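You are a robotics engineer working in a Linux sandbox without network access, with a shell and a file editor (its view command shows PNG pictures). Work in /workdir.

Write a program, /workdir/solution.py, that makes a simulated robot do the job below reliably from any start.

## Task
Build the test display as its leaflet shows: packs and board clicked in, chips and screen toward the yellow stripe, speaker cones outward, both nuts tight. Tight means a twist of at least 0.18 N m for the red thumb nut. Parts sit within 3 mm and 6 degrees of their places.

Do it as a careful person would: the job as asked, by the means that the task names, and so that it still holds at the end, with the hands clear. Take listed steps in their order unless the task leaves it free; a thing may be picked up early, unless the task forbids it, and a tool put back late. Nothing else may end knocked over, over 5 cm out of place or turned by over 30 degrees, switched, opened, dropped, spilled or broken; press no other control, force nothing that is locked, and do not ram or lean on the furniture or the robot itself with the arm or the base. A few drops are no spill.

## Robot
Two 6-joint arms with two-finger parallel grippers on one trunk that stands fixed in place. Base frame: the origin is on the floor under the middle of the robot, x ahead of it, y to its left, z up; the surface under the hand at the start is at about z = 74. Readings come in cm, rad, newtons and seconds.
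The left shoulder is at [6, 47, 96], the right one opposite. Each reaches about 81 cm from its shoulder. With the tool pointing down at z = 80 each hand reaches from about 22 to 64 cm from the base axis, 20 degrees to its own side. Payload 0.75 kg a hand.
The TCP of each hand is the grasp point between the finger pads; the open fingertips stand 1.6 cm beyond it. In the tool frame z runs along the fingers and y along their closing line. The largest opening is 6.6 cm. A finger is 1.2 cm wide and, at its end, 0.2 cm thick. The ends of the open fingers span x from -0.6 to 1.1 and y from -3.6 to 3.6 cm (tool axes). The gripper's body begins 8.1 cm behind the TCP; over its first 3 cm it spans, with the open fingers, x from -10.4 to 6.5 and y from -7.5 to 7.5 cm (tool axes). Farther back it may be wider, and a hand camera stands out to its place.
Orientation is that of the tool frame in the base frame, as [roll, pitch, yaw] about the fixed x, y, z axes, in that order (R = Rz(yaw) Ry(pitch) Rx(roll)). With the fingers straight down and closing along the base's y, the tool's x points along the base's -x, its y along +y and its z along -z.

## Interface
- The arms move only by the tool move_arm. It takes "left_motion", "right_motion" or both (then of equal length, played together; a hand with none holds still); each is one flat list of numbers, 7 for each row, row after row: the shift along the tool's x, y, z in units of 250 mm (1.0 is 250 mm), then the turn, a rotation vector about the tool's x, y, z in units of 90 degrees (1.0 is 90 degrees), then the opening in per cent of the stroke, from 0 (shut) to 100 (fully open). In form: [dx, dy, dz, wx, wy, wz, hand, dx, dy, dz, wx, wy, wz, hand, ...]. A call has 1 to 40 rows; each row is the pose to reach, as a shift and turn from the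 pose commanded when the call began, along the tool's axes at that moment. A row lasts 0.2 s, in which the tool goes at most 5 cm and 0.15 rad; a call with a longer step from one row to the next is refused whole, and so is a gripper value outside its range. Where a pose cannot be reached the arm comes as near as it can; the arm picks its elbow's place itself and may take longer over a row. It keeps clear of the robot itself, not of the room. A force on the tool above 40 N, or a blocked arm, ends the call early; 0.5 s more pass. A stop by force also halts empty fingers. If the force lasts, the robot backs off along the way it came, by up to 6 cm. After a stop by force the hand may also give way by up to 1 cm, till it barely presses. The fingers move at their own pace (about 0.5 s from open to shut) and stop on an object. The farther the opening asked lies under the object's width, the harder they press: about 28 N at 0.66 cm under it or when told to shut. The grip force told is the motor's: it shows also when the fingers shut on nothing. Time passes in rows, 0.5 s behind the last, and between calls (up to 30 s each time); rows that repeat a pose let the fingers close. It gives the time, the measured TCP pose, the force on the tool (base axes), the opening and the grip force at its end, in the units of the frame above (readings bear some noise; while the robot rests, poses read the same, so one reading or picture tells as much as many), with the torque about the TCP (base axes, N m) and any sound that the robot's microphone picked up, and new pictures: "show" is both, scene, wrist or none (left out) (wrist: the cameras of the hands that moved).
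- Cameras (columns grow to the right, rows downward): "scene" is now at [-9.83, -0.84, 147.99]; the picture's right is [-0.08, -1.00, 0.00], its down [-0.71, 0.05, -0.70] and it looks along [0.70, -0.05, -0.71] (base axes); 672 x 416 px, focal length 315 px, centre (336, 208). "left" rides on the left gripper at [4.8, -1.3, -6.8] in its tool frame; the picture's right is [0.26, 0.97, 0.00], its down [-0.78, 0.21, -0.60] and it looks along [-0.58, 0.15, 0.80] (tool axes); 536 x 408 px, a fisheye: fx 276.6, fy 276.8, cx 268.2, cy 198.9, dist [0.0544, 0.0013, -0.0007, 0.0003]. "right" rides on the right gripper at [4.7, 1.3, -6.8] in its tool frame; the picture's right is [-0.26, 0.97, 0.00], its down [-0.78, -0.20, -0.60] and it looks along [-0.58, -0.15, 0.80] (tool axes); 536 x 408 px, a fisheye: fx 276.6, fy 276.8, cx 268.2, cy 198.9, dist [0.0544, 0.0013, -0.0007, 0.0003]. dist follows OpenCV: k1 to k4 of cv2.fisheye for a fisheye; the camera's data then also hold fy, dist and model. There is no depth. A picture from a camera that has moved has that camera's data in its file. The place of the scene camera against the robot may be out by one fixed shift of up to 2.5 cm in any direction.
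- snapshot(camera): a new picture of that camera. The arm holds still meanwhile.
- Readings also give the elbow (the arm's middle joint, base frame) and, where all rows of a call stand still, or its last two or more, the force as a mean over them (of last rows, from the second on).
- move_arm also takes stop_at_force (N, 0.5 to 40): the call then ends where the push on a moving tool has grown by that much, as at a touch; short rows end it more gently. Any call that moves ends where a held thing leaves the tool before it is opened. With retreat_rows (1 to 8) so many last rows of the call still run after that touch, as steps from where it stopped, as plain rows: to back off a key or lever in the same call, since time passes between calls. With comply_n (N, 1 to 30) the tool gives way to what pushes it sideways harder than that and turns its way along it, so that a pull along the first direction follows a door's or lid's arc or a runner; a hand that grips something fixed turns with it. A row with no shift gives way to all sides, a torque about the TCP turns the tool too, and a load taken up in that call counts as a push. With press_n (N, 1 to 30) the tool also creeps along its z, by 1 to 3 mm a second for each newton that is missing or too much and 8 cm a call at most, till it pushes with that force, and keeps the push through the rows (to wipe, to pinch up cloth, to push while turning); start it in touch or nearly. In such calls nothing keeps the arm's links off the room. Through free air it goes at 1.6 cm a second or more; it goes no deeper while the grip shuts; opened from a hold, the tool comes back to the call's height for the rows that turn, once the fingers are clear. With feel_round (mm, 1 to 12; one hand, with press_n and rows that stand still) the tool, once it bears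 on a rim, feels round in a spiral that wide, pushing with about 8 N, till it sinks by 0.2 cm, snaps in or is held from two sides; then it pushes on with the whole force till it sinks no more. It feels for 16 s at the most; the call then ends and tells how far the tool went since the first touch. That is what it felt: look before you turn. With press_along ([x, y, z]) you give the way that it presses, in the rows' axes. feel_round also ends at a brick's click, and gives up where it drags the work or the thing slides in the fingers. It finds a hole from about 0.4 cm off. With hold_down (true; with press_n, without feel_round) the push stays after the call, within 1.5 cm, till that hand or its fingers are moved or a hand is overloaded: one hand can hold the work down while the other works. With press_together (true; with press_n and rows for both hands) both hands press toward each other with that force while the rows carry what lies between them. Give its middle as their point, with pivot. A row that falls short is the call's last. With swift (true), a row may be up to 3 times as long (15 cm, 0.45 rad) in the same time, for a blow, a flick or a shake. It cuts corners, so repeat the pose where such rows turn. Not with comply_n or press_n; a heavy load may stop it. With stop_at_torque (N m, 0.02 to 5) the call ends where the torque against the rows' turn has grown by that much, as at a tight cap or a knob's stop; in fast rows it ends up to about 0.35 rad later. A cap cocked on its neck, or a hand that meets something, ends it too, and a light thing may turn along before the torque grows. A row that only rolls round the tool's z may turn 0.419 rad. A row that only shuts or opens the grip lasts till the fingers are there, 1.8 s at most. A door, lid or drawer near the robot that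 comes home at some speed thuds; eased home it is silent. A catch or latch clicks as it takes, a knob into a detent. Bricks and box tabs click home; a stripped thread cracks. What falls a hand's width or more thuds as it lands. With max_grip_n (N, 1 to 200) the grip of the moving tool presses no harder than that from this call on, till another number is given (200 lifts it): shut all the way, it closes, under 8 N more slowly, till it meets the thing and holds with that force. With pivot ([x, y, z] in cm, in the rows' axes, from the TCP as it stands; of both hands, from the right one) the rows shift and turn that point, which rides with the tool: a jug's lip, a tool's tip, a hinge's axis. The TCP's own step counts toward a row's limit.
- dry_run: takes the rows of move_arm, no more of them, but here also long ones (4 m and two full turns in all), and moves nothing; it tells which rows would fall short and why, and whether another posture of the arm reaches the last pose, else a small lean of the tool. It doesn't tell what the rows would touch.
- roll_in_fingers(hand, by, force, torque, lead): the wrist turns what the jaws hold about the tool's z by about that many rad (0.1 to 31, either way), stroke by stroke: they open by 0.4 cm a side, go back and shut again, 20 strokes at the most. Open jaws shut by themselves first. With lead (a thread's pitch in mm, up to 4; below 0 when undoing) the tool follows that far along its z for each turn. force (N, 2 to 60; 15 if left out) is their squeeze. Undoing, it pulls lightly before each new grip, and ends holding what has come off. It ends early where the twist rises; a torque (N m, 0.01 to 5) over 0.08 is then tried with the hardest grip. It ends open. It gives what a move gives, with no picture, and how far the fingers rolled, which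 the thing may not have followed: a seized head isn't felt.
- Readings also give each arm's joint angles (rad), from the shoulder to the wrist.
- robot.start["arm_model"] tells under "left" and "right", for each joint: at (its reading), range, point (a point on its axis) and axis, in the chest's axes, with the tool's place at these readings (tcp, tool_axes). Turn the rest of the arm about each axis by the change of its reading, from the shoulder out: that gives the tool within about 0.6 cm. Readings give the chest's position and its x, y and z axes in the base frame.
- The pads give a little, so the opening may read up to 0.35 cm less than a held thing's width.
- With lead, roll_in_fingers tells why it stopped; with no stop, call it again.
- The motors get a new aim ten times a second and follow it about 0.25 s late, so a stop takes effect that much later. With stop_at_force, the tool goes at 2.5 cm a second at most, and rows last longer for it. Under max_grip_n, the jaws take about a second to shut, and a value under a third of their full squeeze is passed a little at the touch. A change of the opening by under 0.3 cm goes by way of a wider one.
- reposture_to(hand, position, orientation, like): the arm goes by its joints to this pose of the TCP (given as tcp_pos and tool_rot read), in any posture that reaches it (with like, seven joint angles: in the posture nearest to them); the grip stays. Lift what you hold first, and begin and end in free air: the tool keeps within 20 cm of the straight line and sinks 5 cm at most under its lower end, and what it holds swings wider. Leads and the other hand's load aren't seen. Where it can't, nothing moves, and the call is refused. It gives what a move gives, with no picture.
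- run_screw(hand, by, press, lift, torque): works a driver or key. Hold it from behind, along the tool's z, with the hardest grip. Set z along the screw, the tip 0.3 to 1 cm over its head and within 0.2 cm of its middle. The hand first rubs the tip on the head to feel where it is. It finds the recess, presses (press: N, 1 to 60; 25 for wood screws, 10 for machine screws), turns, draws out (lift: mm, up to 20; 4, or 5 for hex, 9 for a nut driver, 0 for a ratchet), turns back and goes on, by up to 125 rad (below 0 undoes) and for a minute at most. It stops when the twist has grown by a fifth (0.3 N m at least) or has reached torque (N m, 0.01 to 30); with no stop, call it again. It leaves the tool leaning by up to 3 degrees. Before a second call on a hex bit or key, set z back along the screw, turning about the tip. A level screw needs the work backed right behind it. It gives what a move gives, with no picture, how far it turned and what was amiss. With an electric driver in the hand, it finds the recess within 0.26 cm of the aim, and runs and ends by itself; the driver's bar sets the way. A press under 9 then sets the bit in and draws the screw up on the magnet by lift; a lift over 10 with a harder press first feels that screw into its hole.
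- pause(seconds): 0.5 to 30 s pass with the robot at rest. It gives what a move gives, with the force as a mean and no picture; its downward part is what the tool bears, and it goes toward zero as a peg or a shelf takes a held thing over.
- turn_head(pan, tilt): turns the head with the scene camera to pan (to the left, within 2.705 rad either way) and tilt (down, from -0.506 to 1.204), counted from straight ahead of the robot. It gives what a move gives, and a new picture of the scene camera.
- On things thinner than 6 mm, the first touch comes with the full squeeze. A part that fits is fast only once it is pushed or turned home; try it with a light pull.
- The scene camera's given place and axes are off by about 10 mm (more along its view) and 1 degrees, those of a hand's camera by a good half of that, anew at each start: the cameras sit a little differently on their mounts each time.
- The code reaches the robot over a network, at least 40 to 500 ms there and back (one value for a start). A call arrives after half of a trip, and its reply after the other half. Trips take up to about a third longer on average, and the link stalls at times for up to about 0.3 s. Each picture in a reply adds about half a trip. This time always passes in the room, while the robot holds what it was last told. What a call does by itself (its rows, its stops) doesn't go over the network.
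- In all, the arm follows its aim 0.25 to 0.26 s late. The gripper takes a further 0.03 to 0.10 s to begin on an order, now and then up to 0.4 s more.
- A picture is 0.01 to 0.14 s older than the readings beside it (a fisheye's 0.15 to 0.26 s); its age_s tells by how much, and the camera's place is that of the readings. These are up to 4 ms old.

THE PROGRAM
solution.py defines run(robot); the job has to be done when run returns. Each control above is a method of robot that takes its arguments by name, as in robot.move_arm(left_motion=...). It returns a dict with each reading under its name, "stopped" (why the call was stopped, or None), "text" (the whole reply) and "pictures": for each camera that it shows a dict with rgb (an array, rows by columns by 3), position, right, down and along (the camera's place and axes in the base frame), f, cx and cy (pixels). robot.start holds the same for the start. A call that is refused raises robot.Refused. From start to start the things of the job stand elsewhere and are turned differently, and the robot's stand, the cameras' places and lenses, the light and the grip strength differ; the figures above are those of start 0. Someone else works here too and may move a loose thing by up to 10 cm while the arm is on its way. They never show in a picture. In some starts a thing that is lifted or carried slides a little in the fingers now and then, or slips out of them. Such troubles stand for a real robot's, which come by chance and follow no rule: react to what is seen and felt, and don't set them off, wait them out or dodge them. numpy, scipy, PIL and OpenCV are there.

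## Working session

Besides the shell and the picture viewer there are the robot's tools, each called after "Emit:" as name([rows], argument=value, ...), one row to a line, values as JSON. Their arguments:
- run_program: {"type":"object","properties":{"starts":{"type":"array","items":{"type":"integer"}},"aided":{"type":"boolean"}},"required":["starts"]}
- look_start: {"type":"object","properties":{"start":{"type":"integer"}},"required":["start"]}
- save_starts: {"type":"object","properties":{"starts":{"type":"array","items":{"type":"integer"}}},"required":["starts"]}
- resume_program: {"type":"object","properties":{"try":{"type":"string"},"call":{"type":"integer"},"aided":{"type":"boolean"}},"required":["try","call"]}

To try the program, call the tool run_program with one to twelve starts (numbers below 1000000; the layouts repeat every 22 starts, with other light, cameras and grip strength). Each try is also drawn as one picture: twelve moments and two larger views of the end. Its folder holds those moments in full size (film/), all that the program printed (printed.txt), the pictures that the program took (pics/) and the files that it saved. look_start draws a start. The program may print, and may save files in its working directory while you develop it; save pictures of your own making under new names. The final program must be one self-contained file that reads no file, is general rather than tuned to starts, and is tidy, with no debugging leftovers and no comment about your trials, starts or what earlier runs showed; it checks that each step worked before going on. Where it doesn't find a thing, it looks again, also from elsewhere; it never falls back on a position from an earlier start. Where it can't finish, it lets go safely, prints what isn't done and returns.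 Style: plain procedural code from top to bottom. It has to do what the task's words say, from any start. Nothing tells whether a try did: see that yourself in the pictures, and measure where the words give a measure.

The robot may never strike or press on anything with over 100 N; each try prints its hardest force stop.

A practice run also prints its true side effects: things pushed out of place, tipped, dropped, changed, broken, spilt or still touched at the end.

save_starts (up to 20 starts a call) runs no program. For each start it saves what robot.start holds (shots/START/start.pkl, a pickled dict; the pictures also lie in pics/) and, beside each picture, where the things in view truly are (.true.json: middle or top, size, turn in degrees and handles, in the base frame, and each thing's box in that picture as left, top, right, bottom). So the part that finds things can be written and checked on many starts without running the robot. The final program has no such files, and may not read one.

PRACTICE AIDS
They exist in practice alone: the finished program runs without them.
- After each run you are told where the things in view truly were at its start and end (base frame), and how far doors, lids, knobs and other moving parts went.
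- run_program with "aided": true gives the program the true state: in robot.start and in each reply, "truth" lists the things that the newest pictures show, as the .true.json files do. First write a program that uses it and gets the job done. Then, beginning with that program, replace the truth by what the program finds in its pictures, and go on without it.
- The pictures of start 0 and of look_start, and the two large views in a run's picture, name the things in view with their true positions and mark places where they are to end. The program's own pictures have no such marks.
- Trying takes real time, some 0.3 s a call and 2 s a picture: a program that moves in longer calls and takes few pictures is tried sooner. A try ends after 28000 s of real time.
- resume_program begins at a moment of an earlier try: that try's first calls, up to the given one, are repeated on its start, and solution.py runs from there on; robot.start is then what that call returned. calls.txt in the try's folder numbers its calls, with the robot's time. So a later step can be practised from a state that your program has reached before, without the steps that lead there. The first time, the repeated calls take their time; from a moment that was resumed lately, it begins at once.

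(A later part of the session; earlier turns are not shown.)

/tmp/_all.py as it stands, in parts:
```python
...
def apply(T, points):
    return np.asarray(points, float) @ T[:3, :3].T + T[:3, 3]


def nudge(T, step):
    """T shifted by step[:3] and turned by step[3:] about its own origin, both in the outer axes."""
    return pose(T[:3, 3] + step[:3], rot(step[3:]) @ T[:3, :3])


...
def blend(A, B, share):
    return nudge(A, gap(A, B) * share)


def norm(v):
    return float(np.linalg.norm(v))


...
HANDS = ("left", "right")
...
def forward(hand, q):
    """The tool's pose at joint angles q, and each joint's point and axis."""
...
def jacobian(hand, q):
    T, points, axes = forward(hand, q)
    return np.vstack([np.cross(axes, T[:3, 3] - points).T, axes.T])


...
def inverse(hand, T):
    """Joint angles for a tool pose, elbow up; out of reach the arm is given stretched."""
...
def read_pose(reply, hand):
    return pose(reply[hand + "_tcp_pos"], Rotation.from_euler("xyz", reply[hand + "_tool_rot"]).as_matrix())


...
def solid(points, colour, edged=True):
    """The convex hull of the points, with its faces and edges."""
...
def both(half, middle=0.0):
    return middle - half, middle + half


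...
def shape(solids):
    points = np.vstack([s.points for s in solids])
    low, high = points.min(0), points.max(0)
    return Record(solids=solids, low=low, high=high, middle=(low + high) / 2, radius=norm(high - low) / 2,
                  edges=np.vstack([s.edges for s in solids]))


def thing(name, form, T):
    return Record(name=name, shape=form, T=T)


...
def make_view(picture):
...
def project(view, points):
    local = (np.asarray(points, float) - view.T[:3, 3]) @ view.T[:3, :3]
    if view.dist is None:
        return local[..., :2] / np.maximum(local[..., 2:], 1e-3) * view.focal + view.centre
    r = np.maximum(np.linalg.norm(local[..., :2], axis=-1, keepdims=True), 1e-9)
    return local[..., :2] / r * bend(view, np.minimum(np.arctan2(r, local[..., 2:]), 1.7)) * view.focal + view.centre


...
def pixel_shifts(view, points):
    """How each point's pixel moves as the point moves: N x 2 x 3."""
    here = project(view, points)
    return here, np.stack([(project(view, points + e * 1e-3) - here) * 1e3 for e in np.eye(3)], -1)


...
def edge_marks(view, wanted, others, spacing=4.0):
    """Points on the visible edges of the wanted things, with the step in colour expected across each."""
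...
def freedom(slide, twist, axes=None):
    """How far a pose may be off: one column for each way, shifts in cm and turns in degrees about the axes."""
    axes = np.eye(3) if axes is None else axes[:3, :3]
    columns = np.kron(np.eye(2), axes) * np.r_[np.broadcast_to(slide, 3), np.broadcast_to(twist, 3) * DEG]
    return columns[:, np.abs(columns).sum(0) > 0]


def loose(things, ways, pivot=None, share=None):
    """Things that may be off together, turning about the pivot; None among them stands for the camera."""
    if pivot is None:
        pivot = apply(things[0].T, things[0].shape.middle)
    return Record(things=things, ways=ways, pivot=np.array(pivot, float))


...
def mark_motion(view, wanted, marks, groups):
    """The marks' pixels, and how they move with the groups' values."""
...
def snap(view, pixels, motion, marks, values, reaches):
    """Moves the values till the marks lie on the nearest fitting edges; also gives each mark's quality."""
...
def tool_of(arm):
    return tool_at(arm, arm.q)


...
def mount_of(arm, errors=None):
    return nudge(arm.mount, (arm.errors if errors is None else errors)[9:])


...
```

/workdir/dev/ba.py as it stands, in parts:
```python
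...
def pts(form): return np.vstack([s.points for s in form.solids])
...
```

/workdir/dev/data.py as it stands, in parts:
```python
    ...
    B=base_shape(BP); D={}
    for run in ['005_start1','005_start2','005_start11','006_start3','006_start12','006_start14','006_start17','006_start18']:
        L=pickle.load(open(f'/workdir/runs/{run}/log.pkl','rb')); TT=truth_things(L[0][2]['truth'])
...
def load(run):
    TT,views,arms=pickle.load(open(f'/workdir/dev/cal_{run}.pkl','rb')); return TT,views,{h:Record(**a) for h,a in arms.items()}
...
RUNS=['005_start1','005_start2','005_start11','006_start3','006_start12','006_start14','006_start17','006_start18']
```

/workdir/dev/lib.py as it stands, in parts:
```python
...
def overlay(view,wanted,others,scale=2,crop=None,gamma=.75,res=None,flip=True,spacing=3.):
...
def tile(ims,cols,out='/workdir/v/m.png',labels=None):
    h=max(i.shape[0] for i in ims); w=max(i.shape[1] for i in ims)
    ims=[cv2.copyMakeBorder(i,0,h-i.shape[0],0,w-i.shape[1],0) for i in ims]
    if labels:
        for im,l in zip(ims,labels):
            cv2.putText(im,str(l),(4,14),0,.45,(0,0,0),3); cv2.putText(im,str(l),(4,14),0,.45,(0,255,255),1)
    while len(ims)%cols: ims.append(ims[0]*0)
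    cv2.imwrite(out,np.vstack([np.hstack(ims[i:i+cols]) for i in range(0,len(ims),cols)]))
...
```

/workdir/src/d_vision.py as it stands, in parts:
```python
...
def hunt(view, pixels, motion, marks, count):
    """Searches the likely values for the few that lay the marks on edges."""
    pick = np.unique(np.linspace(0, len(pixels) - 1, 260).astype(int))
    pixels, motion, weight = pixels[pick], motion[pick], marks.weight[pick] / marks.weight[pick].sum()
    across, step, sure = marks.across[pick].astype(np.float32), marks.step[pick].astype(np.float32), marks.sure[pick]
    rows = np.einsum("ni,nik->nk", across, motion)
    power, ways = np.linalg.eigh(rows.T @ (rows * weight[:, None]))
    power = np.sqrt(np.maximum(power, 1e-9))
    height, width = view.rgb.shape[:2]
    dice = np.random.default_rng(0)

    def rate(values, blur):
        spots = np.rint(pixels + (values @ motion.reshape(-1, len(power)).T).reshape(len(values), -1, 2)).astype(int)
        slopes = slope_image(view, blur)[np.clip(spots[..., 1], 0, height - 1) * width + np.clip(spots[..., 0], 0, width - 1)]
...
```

View /workdir/v/m.png

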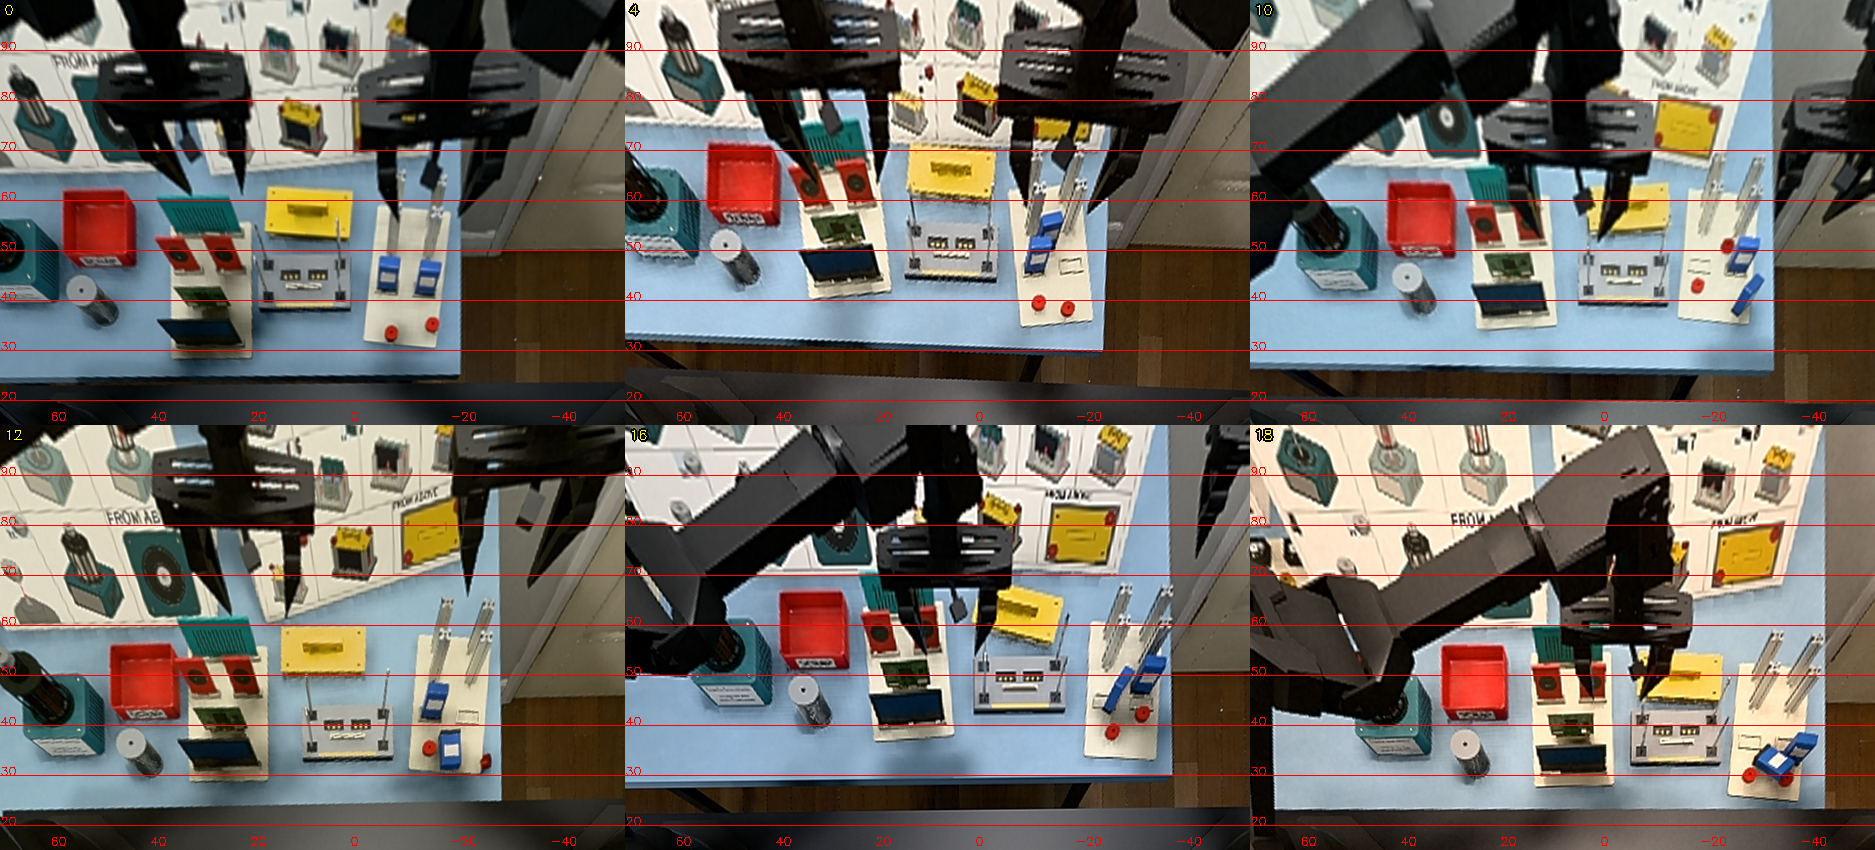

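```bash
cd /workdir/dev && cat > t6.py <<'E'
from data import *
FP=dict(x0=-.6,x1=.6,z=1.6,y0=.05,t0=.2,xa=-1.38,xb=1.4,y1=.19,t1=1.65,xao=-1.38,xbo=1.4)
def fshape(p,w):
    p=Record(**p)
    X=np.array([(p.x0,p.y0,p.z),(p.x1,p.y0,p.z),(p.x0,p.t0,p.z),(p.x1,p.t0,p.z),(p.xa,p.y1,-2),(p.xb,p.y1,-2),(p.xa,p.t1,-2),(p.xb,p.t1,-2)])
    out=[]
    for s in(-1,1):
        so=solid((X+[0,w/2,0])*[1,s,1],BLACK); e=so.edges; so.edges=e[(np.maximum(e[:,2],e[:,5])>0)]; out.append(so)
    return shape(out)
room=thing('room',shape([box((-50,50),(-50,50),(30,31),(170,170,170),False),box((-31,-30),(-50,50),(-50,50),(170,170,170),False)]),np.eye(4))
G={};C={};I={}
for run in RUNS:
    TT,views,arms=load(run)
    for h in HANDS:
        it=[d for d in views if d['h']==h and d['tag']=='open']+[d for d in views if d['h']==h and d['tag']=='base'][:3]
        G[run,h]=[(make_view(d['pic']),d['w']) for d in it]; a=arms[h]
        # tool roll offset is free as well
        C[run,h]=mount_of(a); J=np.zeros((6,15)); J[:,9:]=np.eye(6); I[run,h]=np.linalg.inv(a.doubt[9:,9:]+np.diag(np.r_[[.02]*3,[.05*DEG]*3]**2))
print(np.sqrt(np.diag(a.doubt[9:,9:]))/np.r_[[.1]*3,[DEG]*3])
M={}; U=np.r_[[.3]*3,[.5*DEG]*3]
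for k,g in G.items():
    v,w=g[-1]; v.T=C[k].copy(); f=thing('f',fshape(FP,w),np.eye(4))
    res=fit(v,[f],[room],[loose([v],freedom(.15,.4),v.T[:3,3])],search=6); M[k]=v.T
names=sys.argv[3].split(','); P=dict(FP)
for it in range(int(sys.argv[1])):
    K=len(names); H=np.eye(K)/.3**2; gg=np.zeros(K); sc=[]; loc={}; rr=[]
    for k,g in G.items():
        As=[];Bs=[];rs=[];ws=[]
        for v,w in g:
            v.T=M[k]; f=thing('f',fshape(P,w),np.eye(4)); gr=[loose([v],freedom(.3,.5),v.T[:3,3])]
            m=edge_marks(v,[f],[room],3.); keep=m.sure
            if len(keep)<5: print('none',k,w); continue
            px,mot=mark_motion(v,[f],m,gr); val,q,_,miss=snap(v,px,mot,m,np.zeros(6),(4,3,2,2) if it<3 else (1.5,1))
            A=np.einsum('ni,nik->nk',m.across,mot); r=miss+A@val
            X=pts(f.shape); E=f.shape.edges; ia=np.linalg.norm(E[:,None,:3]-X,axis=2).argmin(1); ib=np.linalg.norm(E[:,None,3:6]-X,axis=2).argmin(1)
            dX=np.stack([(pts(fshape({**P,n:P[n]+1e-3},w))-X)*1e3 for n in names],-1)
            d=E[:,3:6]-E[:,:3]; t=np.clip(((m.local[:,None]-E[:,:3])*d).sum(2)/(d*d).sum(1),0,1)
            e=np.linalg.norm(m.local[:,None]-E[:,:3]-t[...,None]*d,axis=2).argmin(1); t=t[np.arange(len(e)),e]
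            B=np.einsum('ni,nij,njp->np',m.across,pixel_shifts(v,m.local)[1],dX[ia[e]]*(1-t)[:,None,None]+dX[ib[e]]*t[:,None,None])
            As.append(A);Bs.append(B);rs.append(r);ws.append(.1*keep*np.exp(-.5*(miss/(4 if it<3 else 1.5))**2)); sc.append(q[keep].mean())
        A,B,r,w=map(np.concatenate,(As,Bs,rs,ws)); pr=gap(M[k],C[k])/U; W=I[k]*U*U[:,None]; rr.append(np.sqrt(np.average(r*r,weights=w)))
        Haa=A.T@(A*w[:,None])+W; Hab=A.T@(B*w[:,None]); ga=A.T@(w*r)+W@pr; S=np.linalg.solve(Haa,Hab)
        H+=B.T@(B*w[:,None])-Hab.T@S; gg+=B.T@(w*r)-S.T@ga; loc[k]=(np.linalg.solve(Haa,ga),S)
    x=np.linalg.solve(H,gg)
    for n,d in zip(names,x): P[n]+=d
    for k,(a,S) in loc.items(): M[k]=nudge(M[k],(a-S@x)*U)
    print('%.3f %.2f'%(np.mean(sc),np.mean(rr)),{n:round(float(P[n]),3) for n in names})
print(np.sqrt(np.diag(np.linalg.inv(H)))*1000)
for k in list(G)[:int(sys.argv[2])]: e=gap(C[k],M[k]); print(k,e[:3]*10,e[3:]/DEG)
ims=[]
for k,i in [(('005_start1','left'),1),(('005_start1','left'),3),(('005_start1','left'),7),(('006_start17','right'),3),(('006_start17','right'),0),(('006_start17','right'),1)]:
    v,w=G[k][i]; v.T=M[k]; ims.append(overlay(v,[thing('f',fshape(P,w),np.eye(4))],[room],1.1,gamma=.6))
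tile(ims,3)
E
python3 t6.py 7 16 x0,x1,z,y0,t0,xa,xb,y1,t1
```

```text
[0.23 0.45 0.62 0.04 0.05 0.44]
0.744 1.16 {'x0': -0.173, 'x1': 0.87, 'z': 1.566, 'y0': 0.008, 't0': 0.157, 'xa': -1.316, 'xb': 1.597, 'y1': 0.294, 't1': 1.701}
0.878 0.70 {'x0': -0.139, 'x1': 0.877, 'z': 1.564, 'y0': -0.007, 't0': 0.144, 'xa': -1.396, 'xb': 1.59, 'y1': 0.338, 't1': 1.721}
0.893 0.65 {'x0': -0.139, 'x1': 0.875, 'z': 1.569, 'y0': -0.008, 't0': 0.145, 'xa': -1.427, 'xb': 1.588, 'y1': 0.354, 't1': 1.725}
0.896 0.41 {'x0': -0.133, 'x1': 0.88, 'z': 1.559, 'y0': -0.01, 't0': 0.142, 'xa': -1.415, 'xb': 1.59, 'y1': 0.349, 't1': 1.719}
0.896 0.40 {'x0': -0.133, 'x1': 0.88, 'z': 1.559, 'y0': -0.01, 't0': 0.141, 'xa': -1.414, 'xb': 1.59, 'y1': 0.348, 't1': 1.719}
0.896 0.40 {'x0': -0.133, 'x1': 0.88, 'z': 1.559, 'y0': -0.01, 't0': 0.141, 'xa': -1.413, 'xb': 1.59, 'y1': 0.348, 't1': 1.718}
0.896 0.40 {'x0': -0.133, 'x1': 0.88, 'z': 1.559, 'y0': -0.01, 't0': 0.141, 'xa': -1.413, 'xb': 1.59, 'y1': 0.348, 't1': 1.718}
[12.8  10.79 21.75  4.3  14.08 16.63 11.16  5.94 18.54]
('005_start1', 'left') [ 0.19  0.55 -0.17] [0.   0.   0.56]
('005_start1', 'right') [ 0.32 -0.06 -0.25] [ 0.   -0.02  0.13]
('005_start2', 'left') [-0.14 -0.01 -0.32] [ 0.01  0.02 -0.22]
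('005_start2', 'right') [ 0.12 -0.04 -0.51] [ 0.02 -0.01  0.14]
('005_start11', 'left') [-0.08 -0.34  0.33] [-0.02 -0.01 -0.02]
('005_start11', 'right') [ 0.11 -0.16 -0.06] [-0.02  0.02  0.08]
('006_start3', 'left') [-0.18 -0.49  0.32] [ 0.02  0.   -0.35]
('006_start3', 'right') [ 0.14 -0.28 -0.12] [-0.01  0.01 -0.07]
('006_start12', 'left') [-0.2   0.15 -0.25] [-0.    0.    0.05]
('006_start12', 'right') [-0.14 -0.25  0.1 ] [ 0.01 -0.    0.11]
('006_start14', 'left') [-0.05  0.01  0.17] [0.02 0.   0.05]
('006_start14', 'right') [ 0.18 -0.62 -0.68] [ 0.    0.   -0.48]
('006_start17', 'left') [ 0.18  0.26 -0.22] [-0.02 -0.    0.25]
('006_start17', 'right') [-0.22 -0.37  0.24] [ 0.01 -0.   -0.05]
('006_start18', 'left') [-0.07 -0.08  0.08] [-0.01 -0.01 -0.26]
('006_start18', 'right') [-0.08 -0.06  0.52] [0.   0.   0.21]
```

```bash
cd /workdir/dev && cat > t11.py <<'E'
from data import *
run='006_start17'; TT,views,arms=load(run)
L=pickle.load(open(f'/workdir/runs/{run}/log.pkl','rb')); ims=[]
def hand_solids(w,side):
    S=[]
    for s in(-1,1):
        S+=[solid([(x,s*(w/2+y),z) for xs,ys,z in(((-.13,.88),(0,.15),1.56),((-1.41,1.59),(.1,1.72),-2),((-2.3,2.1),(.3,3.2),-5.5),((-2.3,2.1),(.3,3.2),-8.1)) for x in xs for y in ys],BLACK),
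            solid([(x,s*(w/2+y),z) for xs,ys,z in(((1,1.6),(.2,1.7),-1.8),((1,3.7),(.3,2.8),-4.3),((1,3.7),(.3,3.2),-6),((1,2.5),(.3,3.2),-8.1)) for x in xs for y in ys],BLACK)]
    S+=[box((-3.2,3.2),both(7.5),(-11.5,-8.1),BLACK),box((-10.4,0),both(3),(-14,-8.1),BLACK),box((3.3,6.5),both(1.8,side*1.3),(-10,-5.8),BLACK),box((-3.5,4),both(3.5),(-23,-11),BLACK)]
    return S
for i,(n,kw,r,m) in enumerate(L):
    if m and m['tag']=='gripper':
        p=L[i-1][2]
        for h in HANDS: arms[h].q=inverse(h,read_pose(p,h))
        v=make_view(r['pictures']['left']); v.T=tool_of(arms['left'])@mount_of(arms['left']); T=tool_of(arms['right'])
        sc=2.4; im=cv2.resize((255*(v.rgb/255)**.5).astype(np.uint8)[...,::-1],None,fx=sc,fy=sc,interpolation=cv2.INTER_CUBIC)
        for k,s in enumerate(hand_solids(p['right_gripper_width'],1)):
            for e in s.edges:
                px=project(v,apply(T,np.linspace(e[:3],e[3:6],6)))*sc
                cv2.polylines(im,[np.rint(px).astype(np.int32)],False,[(0,255,0),(0,255,255),(0,255,0),(0,255,255),(0,0,255),(255,0,0),(255,0,255),(255,255,0)][k],1)
        c=project(v,apply(T,[0,0,-8]))*sc
        ims.append(cv2.rotate(cv2.getRectSubPix(im,(620,560),tuple(map(float,c))),cv2.ROTATE_180))
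tile(ims,3)
E
python3 t11.py
```

```text
(no output)
```

View /workdir/v/m.png

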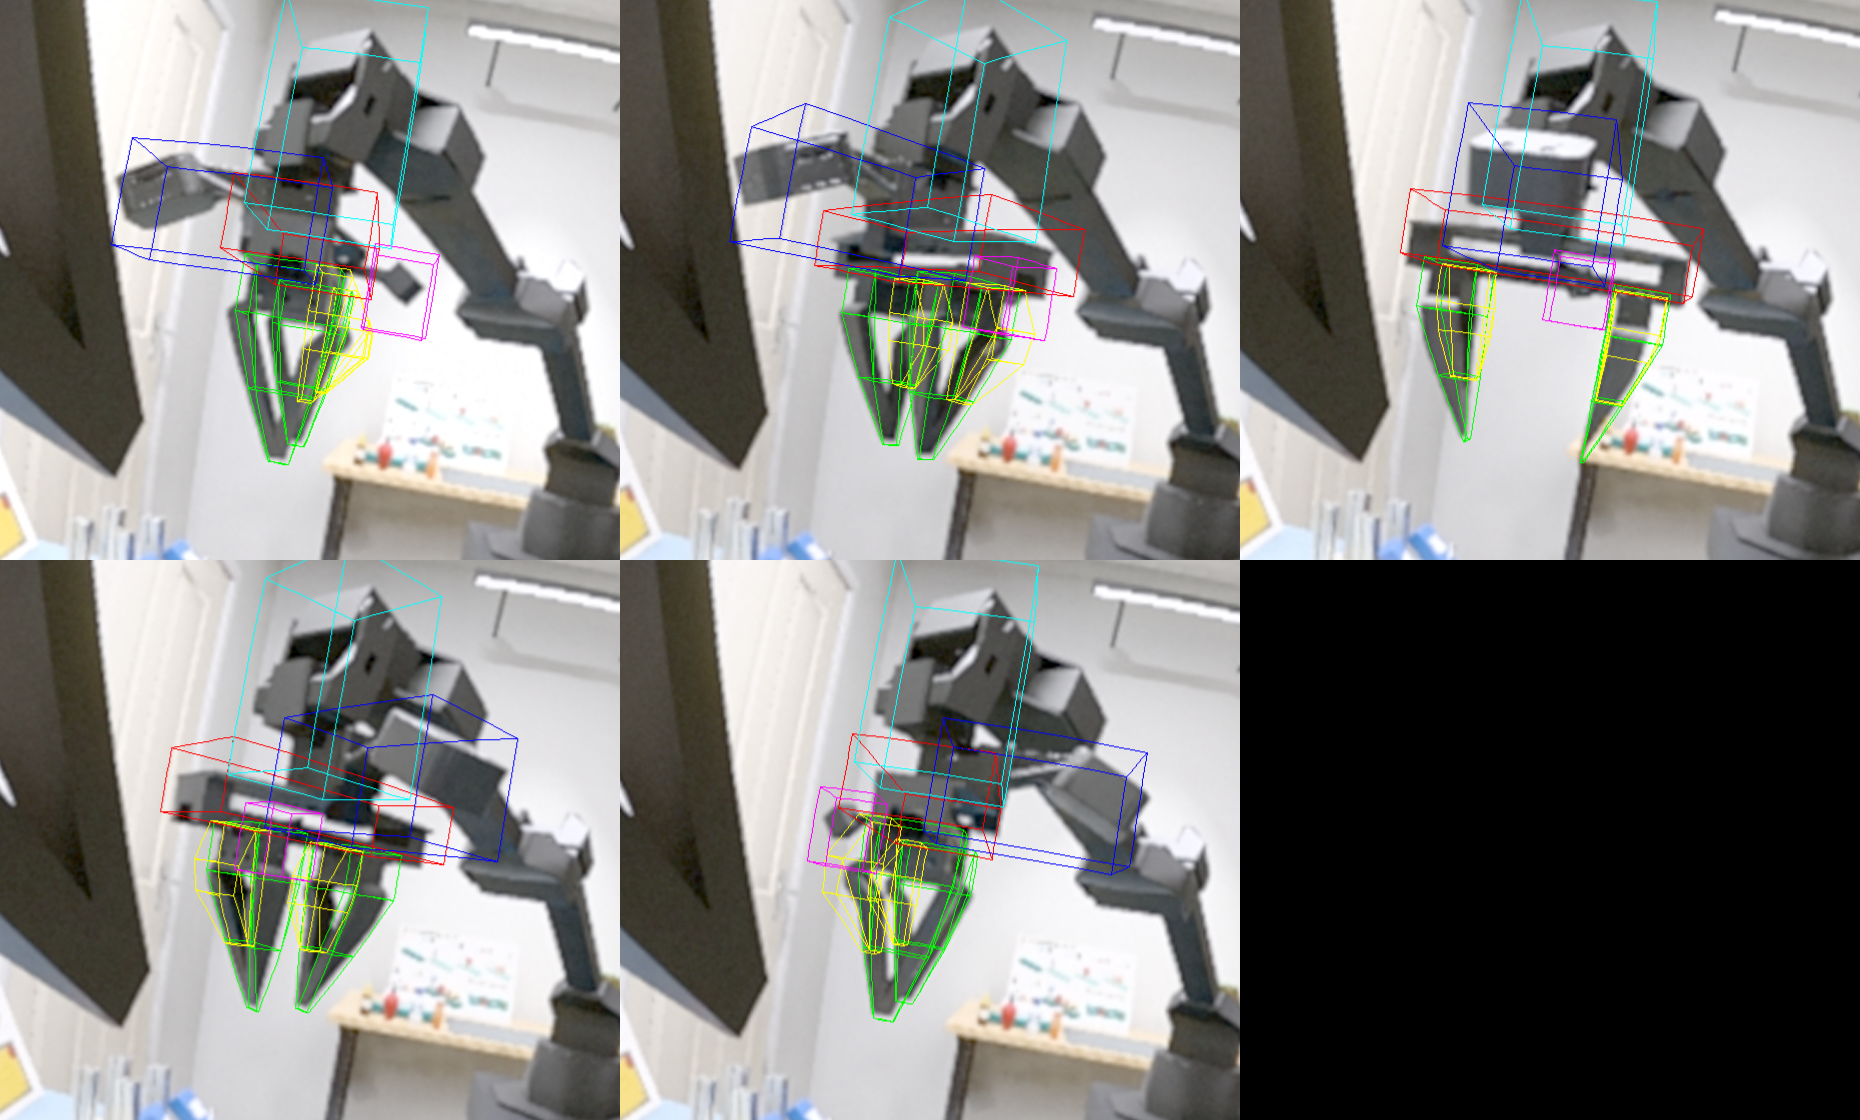

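```bash
cd /workdir/dev && cat > t10.py <<'E'
from lib import *
D=[]
def grav(h,q):
    T,P,A=forward(h,q); W=P[3]
    masses=[(.8,(P[1]+P[2])/2),(.8,(P[2]+W)/2),(.9,W+T[:3,2]*8)]
    first=[0,0,1,2,2,2]
    return np.array([sum(np.cross((c-P[j])/100,[0,0,-9.81*m])@A[j] for m,c in masses[first[j]:]) for j in range(6)])
for ri,run in enumerate(sorted(glob.glob('/workdir/runs/00[456]*/log.pkl'))):
    L=pickle.load(open(run,'rb')); prev={h:inverse(h,read_pose(L[0][2],h)) for h in HANDS}; pc={h:read_pose(L[0][2],h) for h in HANDS}
    for n,kw,r,m in L[1:]:
        if 'left_tcp_pos' not in r: continue
        for h in HANDS:
            q=inverse(h,read_pose(r,h))
            if n=='move_arm' and h+'_motion' in kw and kw[h+'_motion'][-7:]==kw[h+'_motion'][-14:-7]:
                qc=inverse(h,m['cmd'][h]); J=jacobian(h,q); J[:3]/=100
                tau=J.T@np.r_[r.get(h+'_mean force',r[h+'_ft_force']),r[h+'_torque']]
                last=qc-inverse(h,blend(pc[h],m['cmd'][h],.8))
                if np.abs(q-qc).max()<.06: D.append((ri,h=='left',q,q-qc,last,grav(h,q),tau))
            prev[h]=q; pc[h]=m['cmd'][h]
    del L
pickle.dump(D,open('fr.pkl','wb'))
ri,hl,Q,E,M,G,F=map(np.array,zip(*D)); print(len(D))
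for j in range(6):
    grp=ri*2+hl; I=(grp[:,None]==np.unique(grp)).astype(float)
    A=np.c_[F[:,j],G[:,j],I]; w=np.ones(len(A))
    for _ in range(5):
        x=np.linalg.lstsq(A*w[:,None],E[:,j]*1e3*w,rcond=None)[0]; r=E[:,j]*1e3-A@x; w=1/np.sqrt(1+(r/1.5)**2)
    print(j,'mrad/Nm %.2f grav %.2f'%tuple(x[:2]),'off',x[2:].round(1),'rms %.1f med %.2f'%(r.std(),np.median(np.abs(r))))
    ok=np.abs(M[:,j])>.02; s=np.sign(M[ok,j]); g=G[ok,j]
    A=np.c_[np.ones(ok.sum()),g,s,s*np.abs(g)]; x=np.linalg.lstsq(A,F[ok,j],rcond=None)[0]; r=F[ok,j]-A@x
    print('     tau',x,'rms %.2f'%r.std(),ok.sum())
E
python3 t10.py
```

```text
665
0 mrad/Nm -0.33 grav -0.00 off [-2.5 -0.4 -1.2 -0.9 -1.9 -3.1 -1.3 -0.7  0.   0.4 -0.6 -0.3  0.6 -2.2 -0.4 -2.4  0.  -2.2] rms 3.4 med 1.60
     tau [ 0.05  0.   -0.14  0.  ] rms 0.54 283
1 mrad/Nm 0.38 grav 0.17 off [ 5.5 13.9 -1.2 -4.1  0.3 -8.7  1.9 -4.1  4.7 -4.9  4.9  0.5 -1.5 -5.5 -0.  -1.9  0.5 -7.1] rms 9.4 med 3.96
     tau [-0.73  0.16 -0.91  0.16] rms 0.41 316
2 mrad/Nm 1.03 grav 1.78 off [-6.5 -0.1 -4.4 -1.5 -8.5  1.7 -8.7 -5.5 -7.6 -4.6 -7.8 -9.5 -6.7 -4.1 -5.7 -1.1 -5.7 -4.9] rms 7.6 med 3.66
     tau [-0.87  0.28 -0.73 -0.61] rms 0.70 333
3 mrad/Nm 6.13 grav -2.20 off [ 7.5 -1.4  3.9  3.1 -3.5  2.4  2.8  4.2  2.9  3.8  9.9  3.9 -3.9  7.8 -1.4  7.1 -3.5  6.2] rms 5.2 med 3.17
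     tau [ 0.    0.43 -0.08  0.26] rms 0.18 268
4 mrad/Nm 0.75 grav 12.66 off [-1.  -0.8 -3.6 -2.3  1.5 -3.5  0.2  0.4 -0.7 -1.8 -1.8  0.8 -2.8 -3.8  0.7 -4.2 -1.5 -2.2] rms 5.8 med 3.11
     tau [-0.14  1.72  1.54  1.7 ] rms 1.43 316
5 mrad/Nm 21.57 grav 0.00 off [-1.1  0.5 -1.8  0.9 -0.4 -2.3 -1.2  1.  -1.6  0.1 -2.6 -0.8  2.7 -3.2 -0.8 -3.4 -1.2 -2.3] rms 5.2 med 2.84
     tau [ 0.  0. -0. -0.] rms 0.04 364
```

```bash
cd /workdir/dev && cat > t12.py <<'E'
from lib import *
D=pickle.load(open('fr.pkl','rb')); ri,hl,Q,E,M,G,F=map(np.array,zip(*D)); grp=ri*2+hl; U=list(np.unique(grp)); N=len(D)
def design(feats):
    K=len(feats); A=np.zeros((N,6,6*K+6*len(U)))
    for n in range(N):
        h='left' if hl[n] else 'right'; T=forward(h,Q[n])[0]; J=jacobian(h,Q[n]); p=T[:3,3]-[35,0,100]
        Ad=np.eye(6); Ad[:3,3:]=-np.array([[0,-p[2],p[1]],[p[2],0,-p[0]],[-p[1],p[0],0]])
        u=U.index(grp[n]); A[n,:,6*K+6*u:6*K+6*u+6]=np.linalg.solve(J,Ad*[.1,.1,.1,.001,.001,.001])*1e3
        for j in range(6):
            for k,f in enumerate(feats): A[n,j,j*K+k]=f[n,j]
    return A
def solve(feats,mask=None):
    A=design(feats); K=len(feats); w=np.ones((N,6)); mask=np.ones((N,6)) if mask is None else mask
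    for _ in range(6):
        W=(w*mask); a=(A*W[...,None]).reshape(-1,A.shape[2]); x=np.linalg.solve(a.T@a+np.eye(a.shape[1])*1e-3,a.T@(E*1e3*W).ravel()); r=E*1e3-A@x; w=1/np.sqrt(1+(r/2)**2)
    for j in range(6): m=mask[:,j]>0; print(j,x[j*K:j*K+K],'rms %.1f med %.2f'%(r[m,j].std(),np.median(np.abs(r[m,j]))))
    print(x[6*K:].reshape(-1,6)[:6].round(1)); return r
one=np.ones((N,6))
r=solve([F,G,one])
S=np.sign(M); mask=(np.abs(M)>.012)*1.
r=solve([S,S*np.abs(G),G,one],mask)
for j in (0,1,2):
  print(j,[('%.0f/%.0f'%(np.median(r[(grp==u)&(mask[:,j]>0)&(S[:,j]>0),j]),np.median(r[(grp==u)&(mask[:,j]>0)&(S[:,j]<0),j]))) for u in U[2:]])
E
python3 t12.py
```

```text
0 [-0.27  0.   -0.58] rms 2.4 med 1.05
1 [ 0.49 -0.26  7.92] rms 9.4 med 3.91
2 [1.75 0.18 4.76] rms 6.2 med 3.21
3 [ 6.57 12.22  0.98] rms 2.9 med 1.50
4 [-0.3  11.44  1.2 ] rms 5.1 med 2.90
5 [ 5.45 -0.   -0.16] rms 4.5 med 2.54
[[  1.5   1.7   4.9   9.5  -4.3  -1.2]
 [  0.3  -0.3  -5.5   7.2   5.4   0.3]
 [  0.5   1.1   5.8  12.2  -7.4  -0.9]
 [ -0.1  -1.    7.  -13.1  -7.3   1.3]
 [  1.8   1.4   7.1  11.3 -12.9  -0.2]
 [ -0.2  -0.2   8.5 -16.4  -9.1   1.3]]
0 [-0.99  0.    0.   -0.18] rms 2.6 med 1.46
1 [-3.79 -1.27  2.33 -1.35] rms 4.3 med 2.01
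2 [-11.2    1.23   1.17   3.41] rms 7.2 med 2.99
3 [-2.2  -2.85  9.11  0.48] rms 2.6 med 1.53
4 [-2.48 -2.19  5.09  0.47] rms 4.8 med 2.74
5 [-3.13  0.   -0.   -0.18] rms 3.9 med 2.30
[[ -1.9  -1.9   3.   -0.5  -0.3   1. ]
 [ -0.2   0.3  -1.2   6.1   0.8  -2.1]
 [  0.2   1.2   7.9  14.1  -8.4   0.6]
 [  0.1  -0.9   7.7 -14.   -7.6   0.2]
 [  1.5   1.7   6.8   8.6 -11.1  -1.8]
 [  0.8  -0.3   9.4 -17.6 -11.5   1.9]]
0 ['-0/0', '-0/0', '0/-2', '-1/0', '0/-1', '1/-1', '0/-0', '0/-0', '-1/1', '0/0', '0/-1', '-0/-0', '-1/1', '0/-1', '-1/1', '0/0']
1 ['-2/1', '-0/0', '1/-1', '-0/0', '-2/0', '1/-1', '-0/0', '-0/0', '1/-0', '0/0', '-1/0', '0/1', '1/-1', '0/-1', '-1/0', '1/1']
2 ['-1/1', '-0/0', '4/-0', '2/-1', '-2/1', '-1/0', '-0/-1', '2/-0', '2/0', '-1/0', '1/-0', '-3/-2', '-1/1', '3/-4', '0/-0', '-1/0']
```

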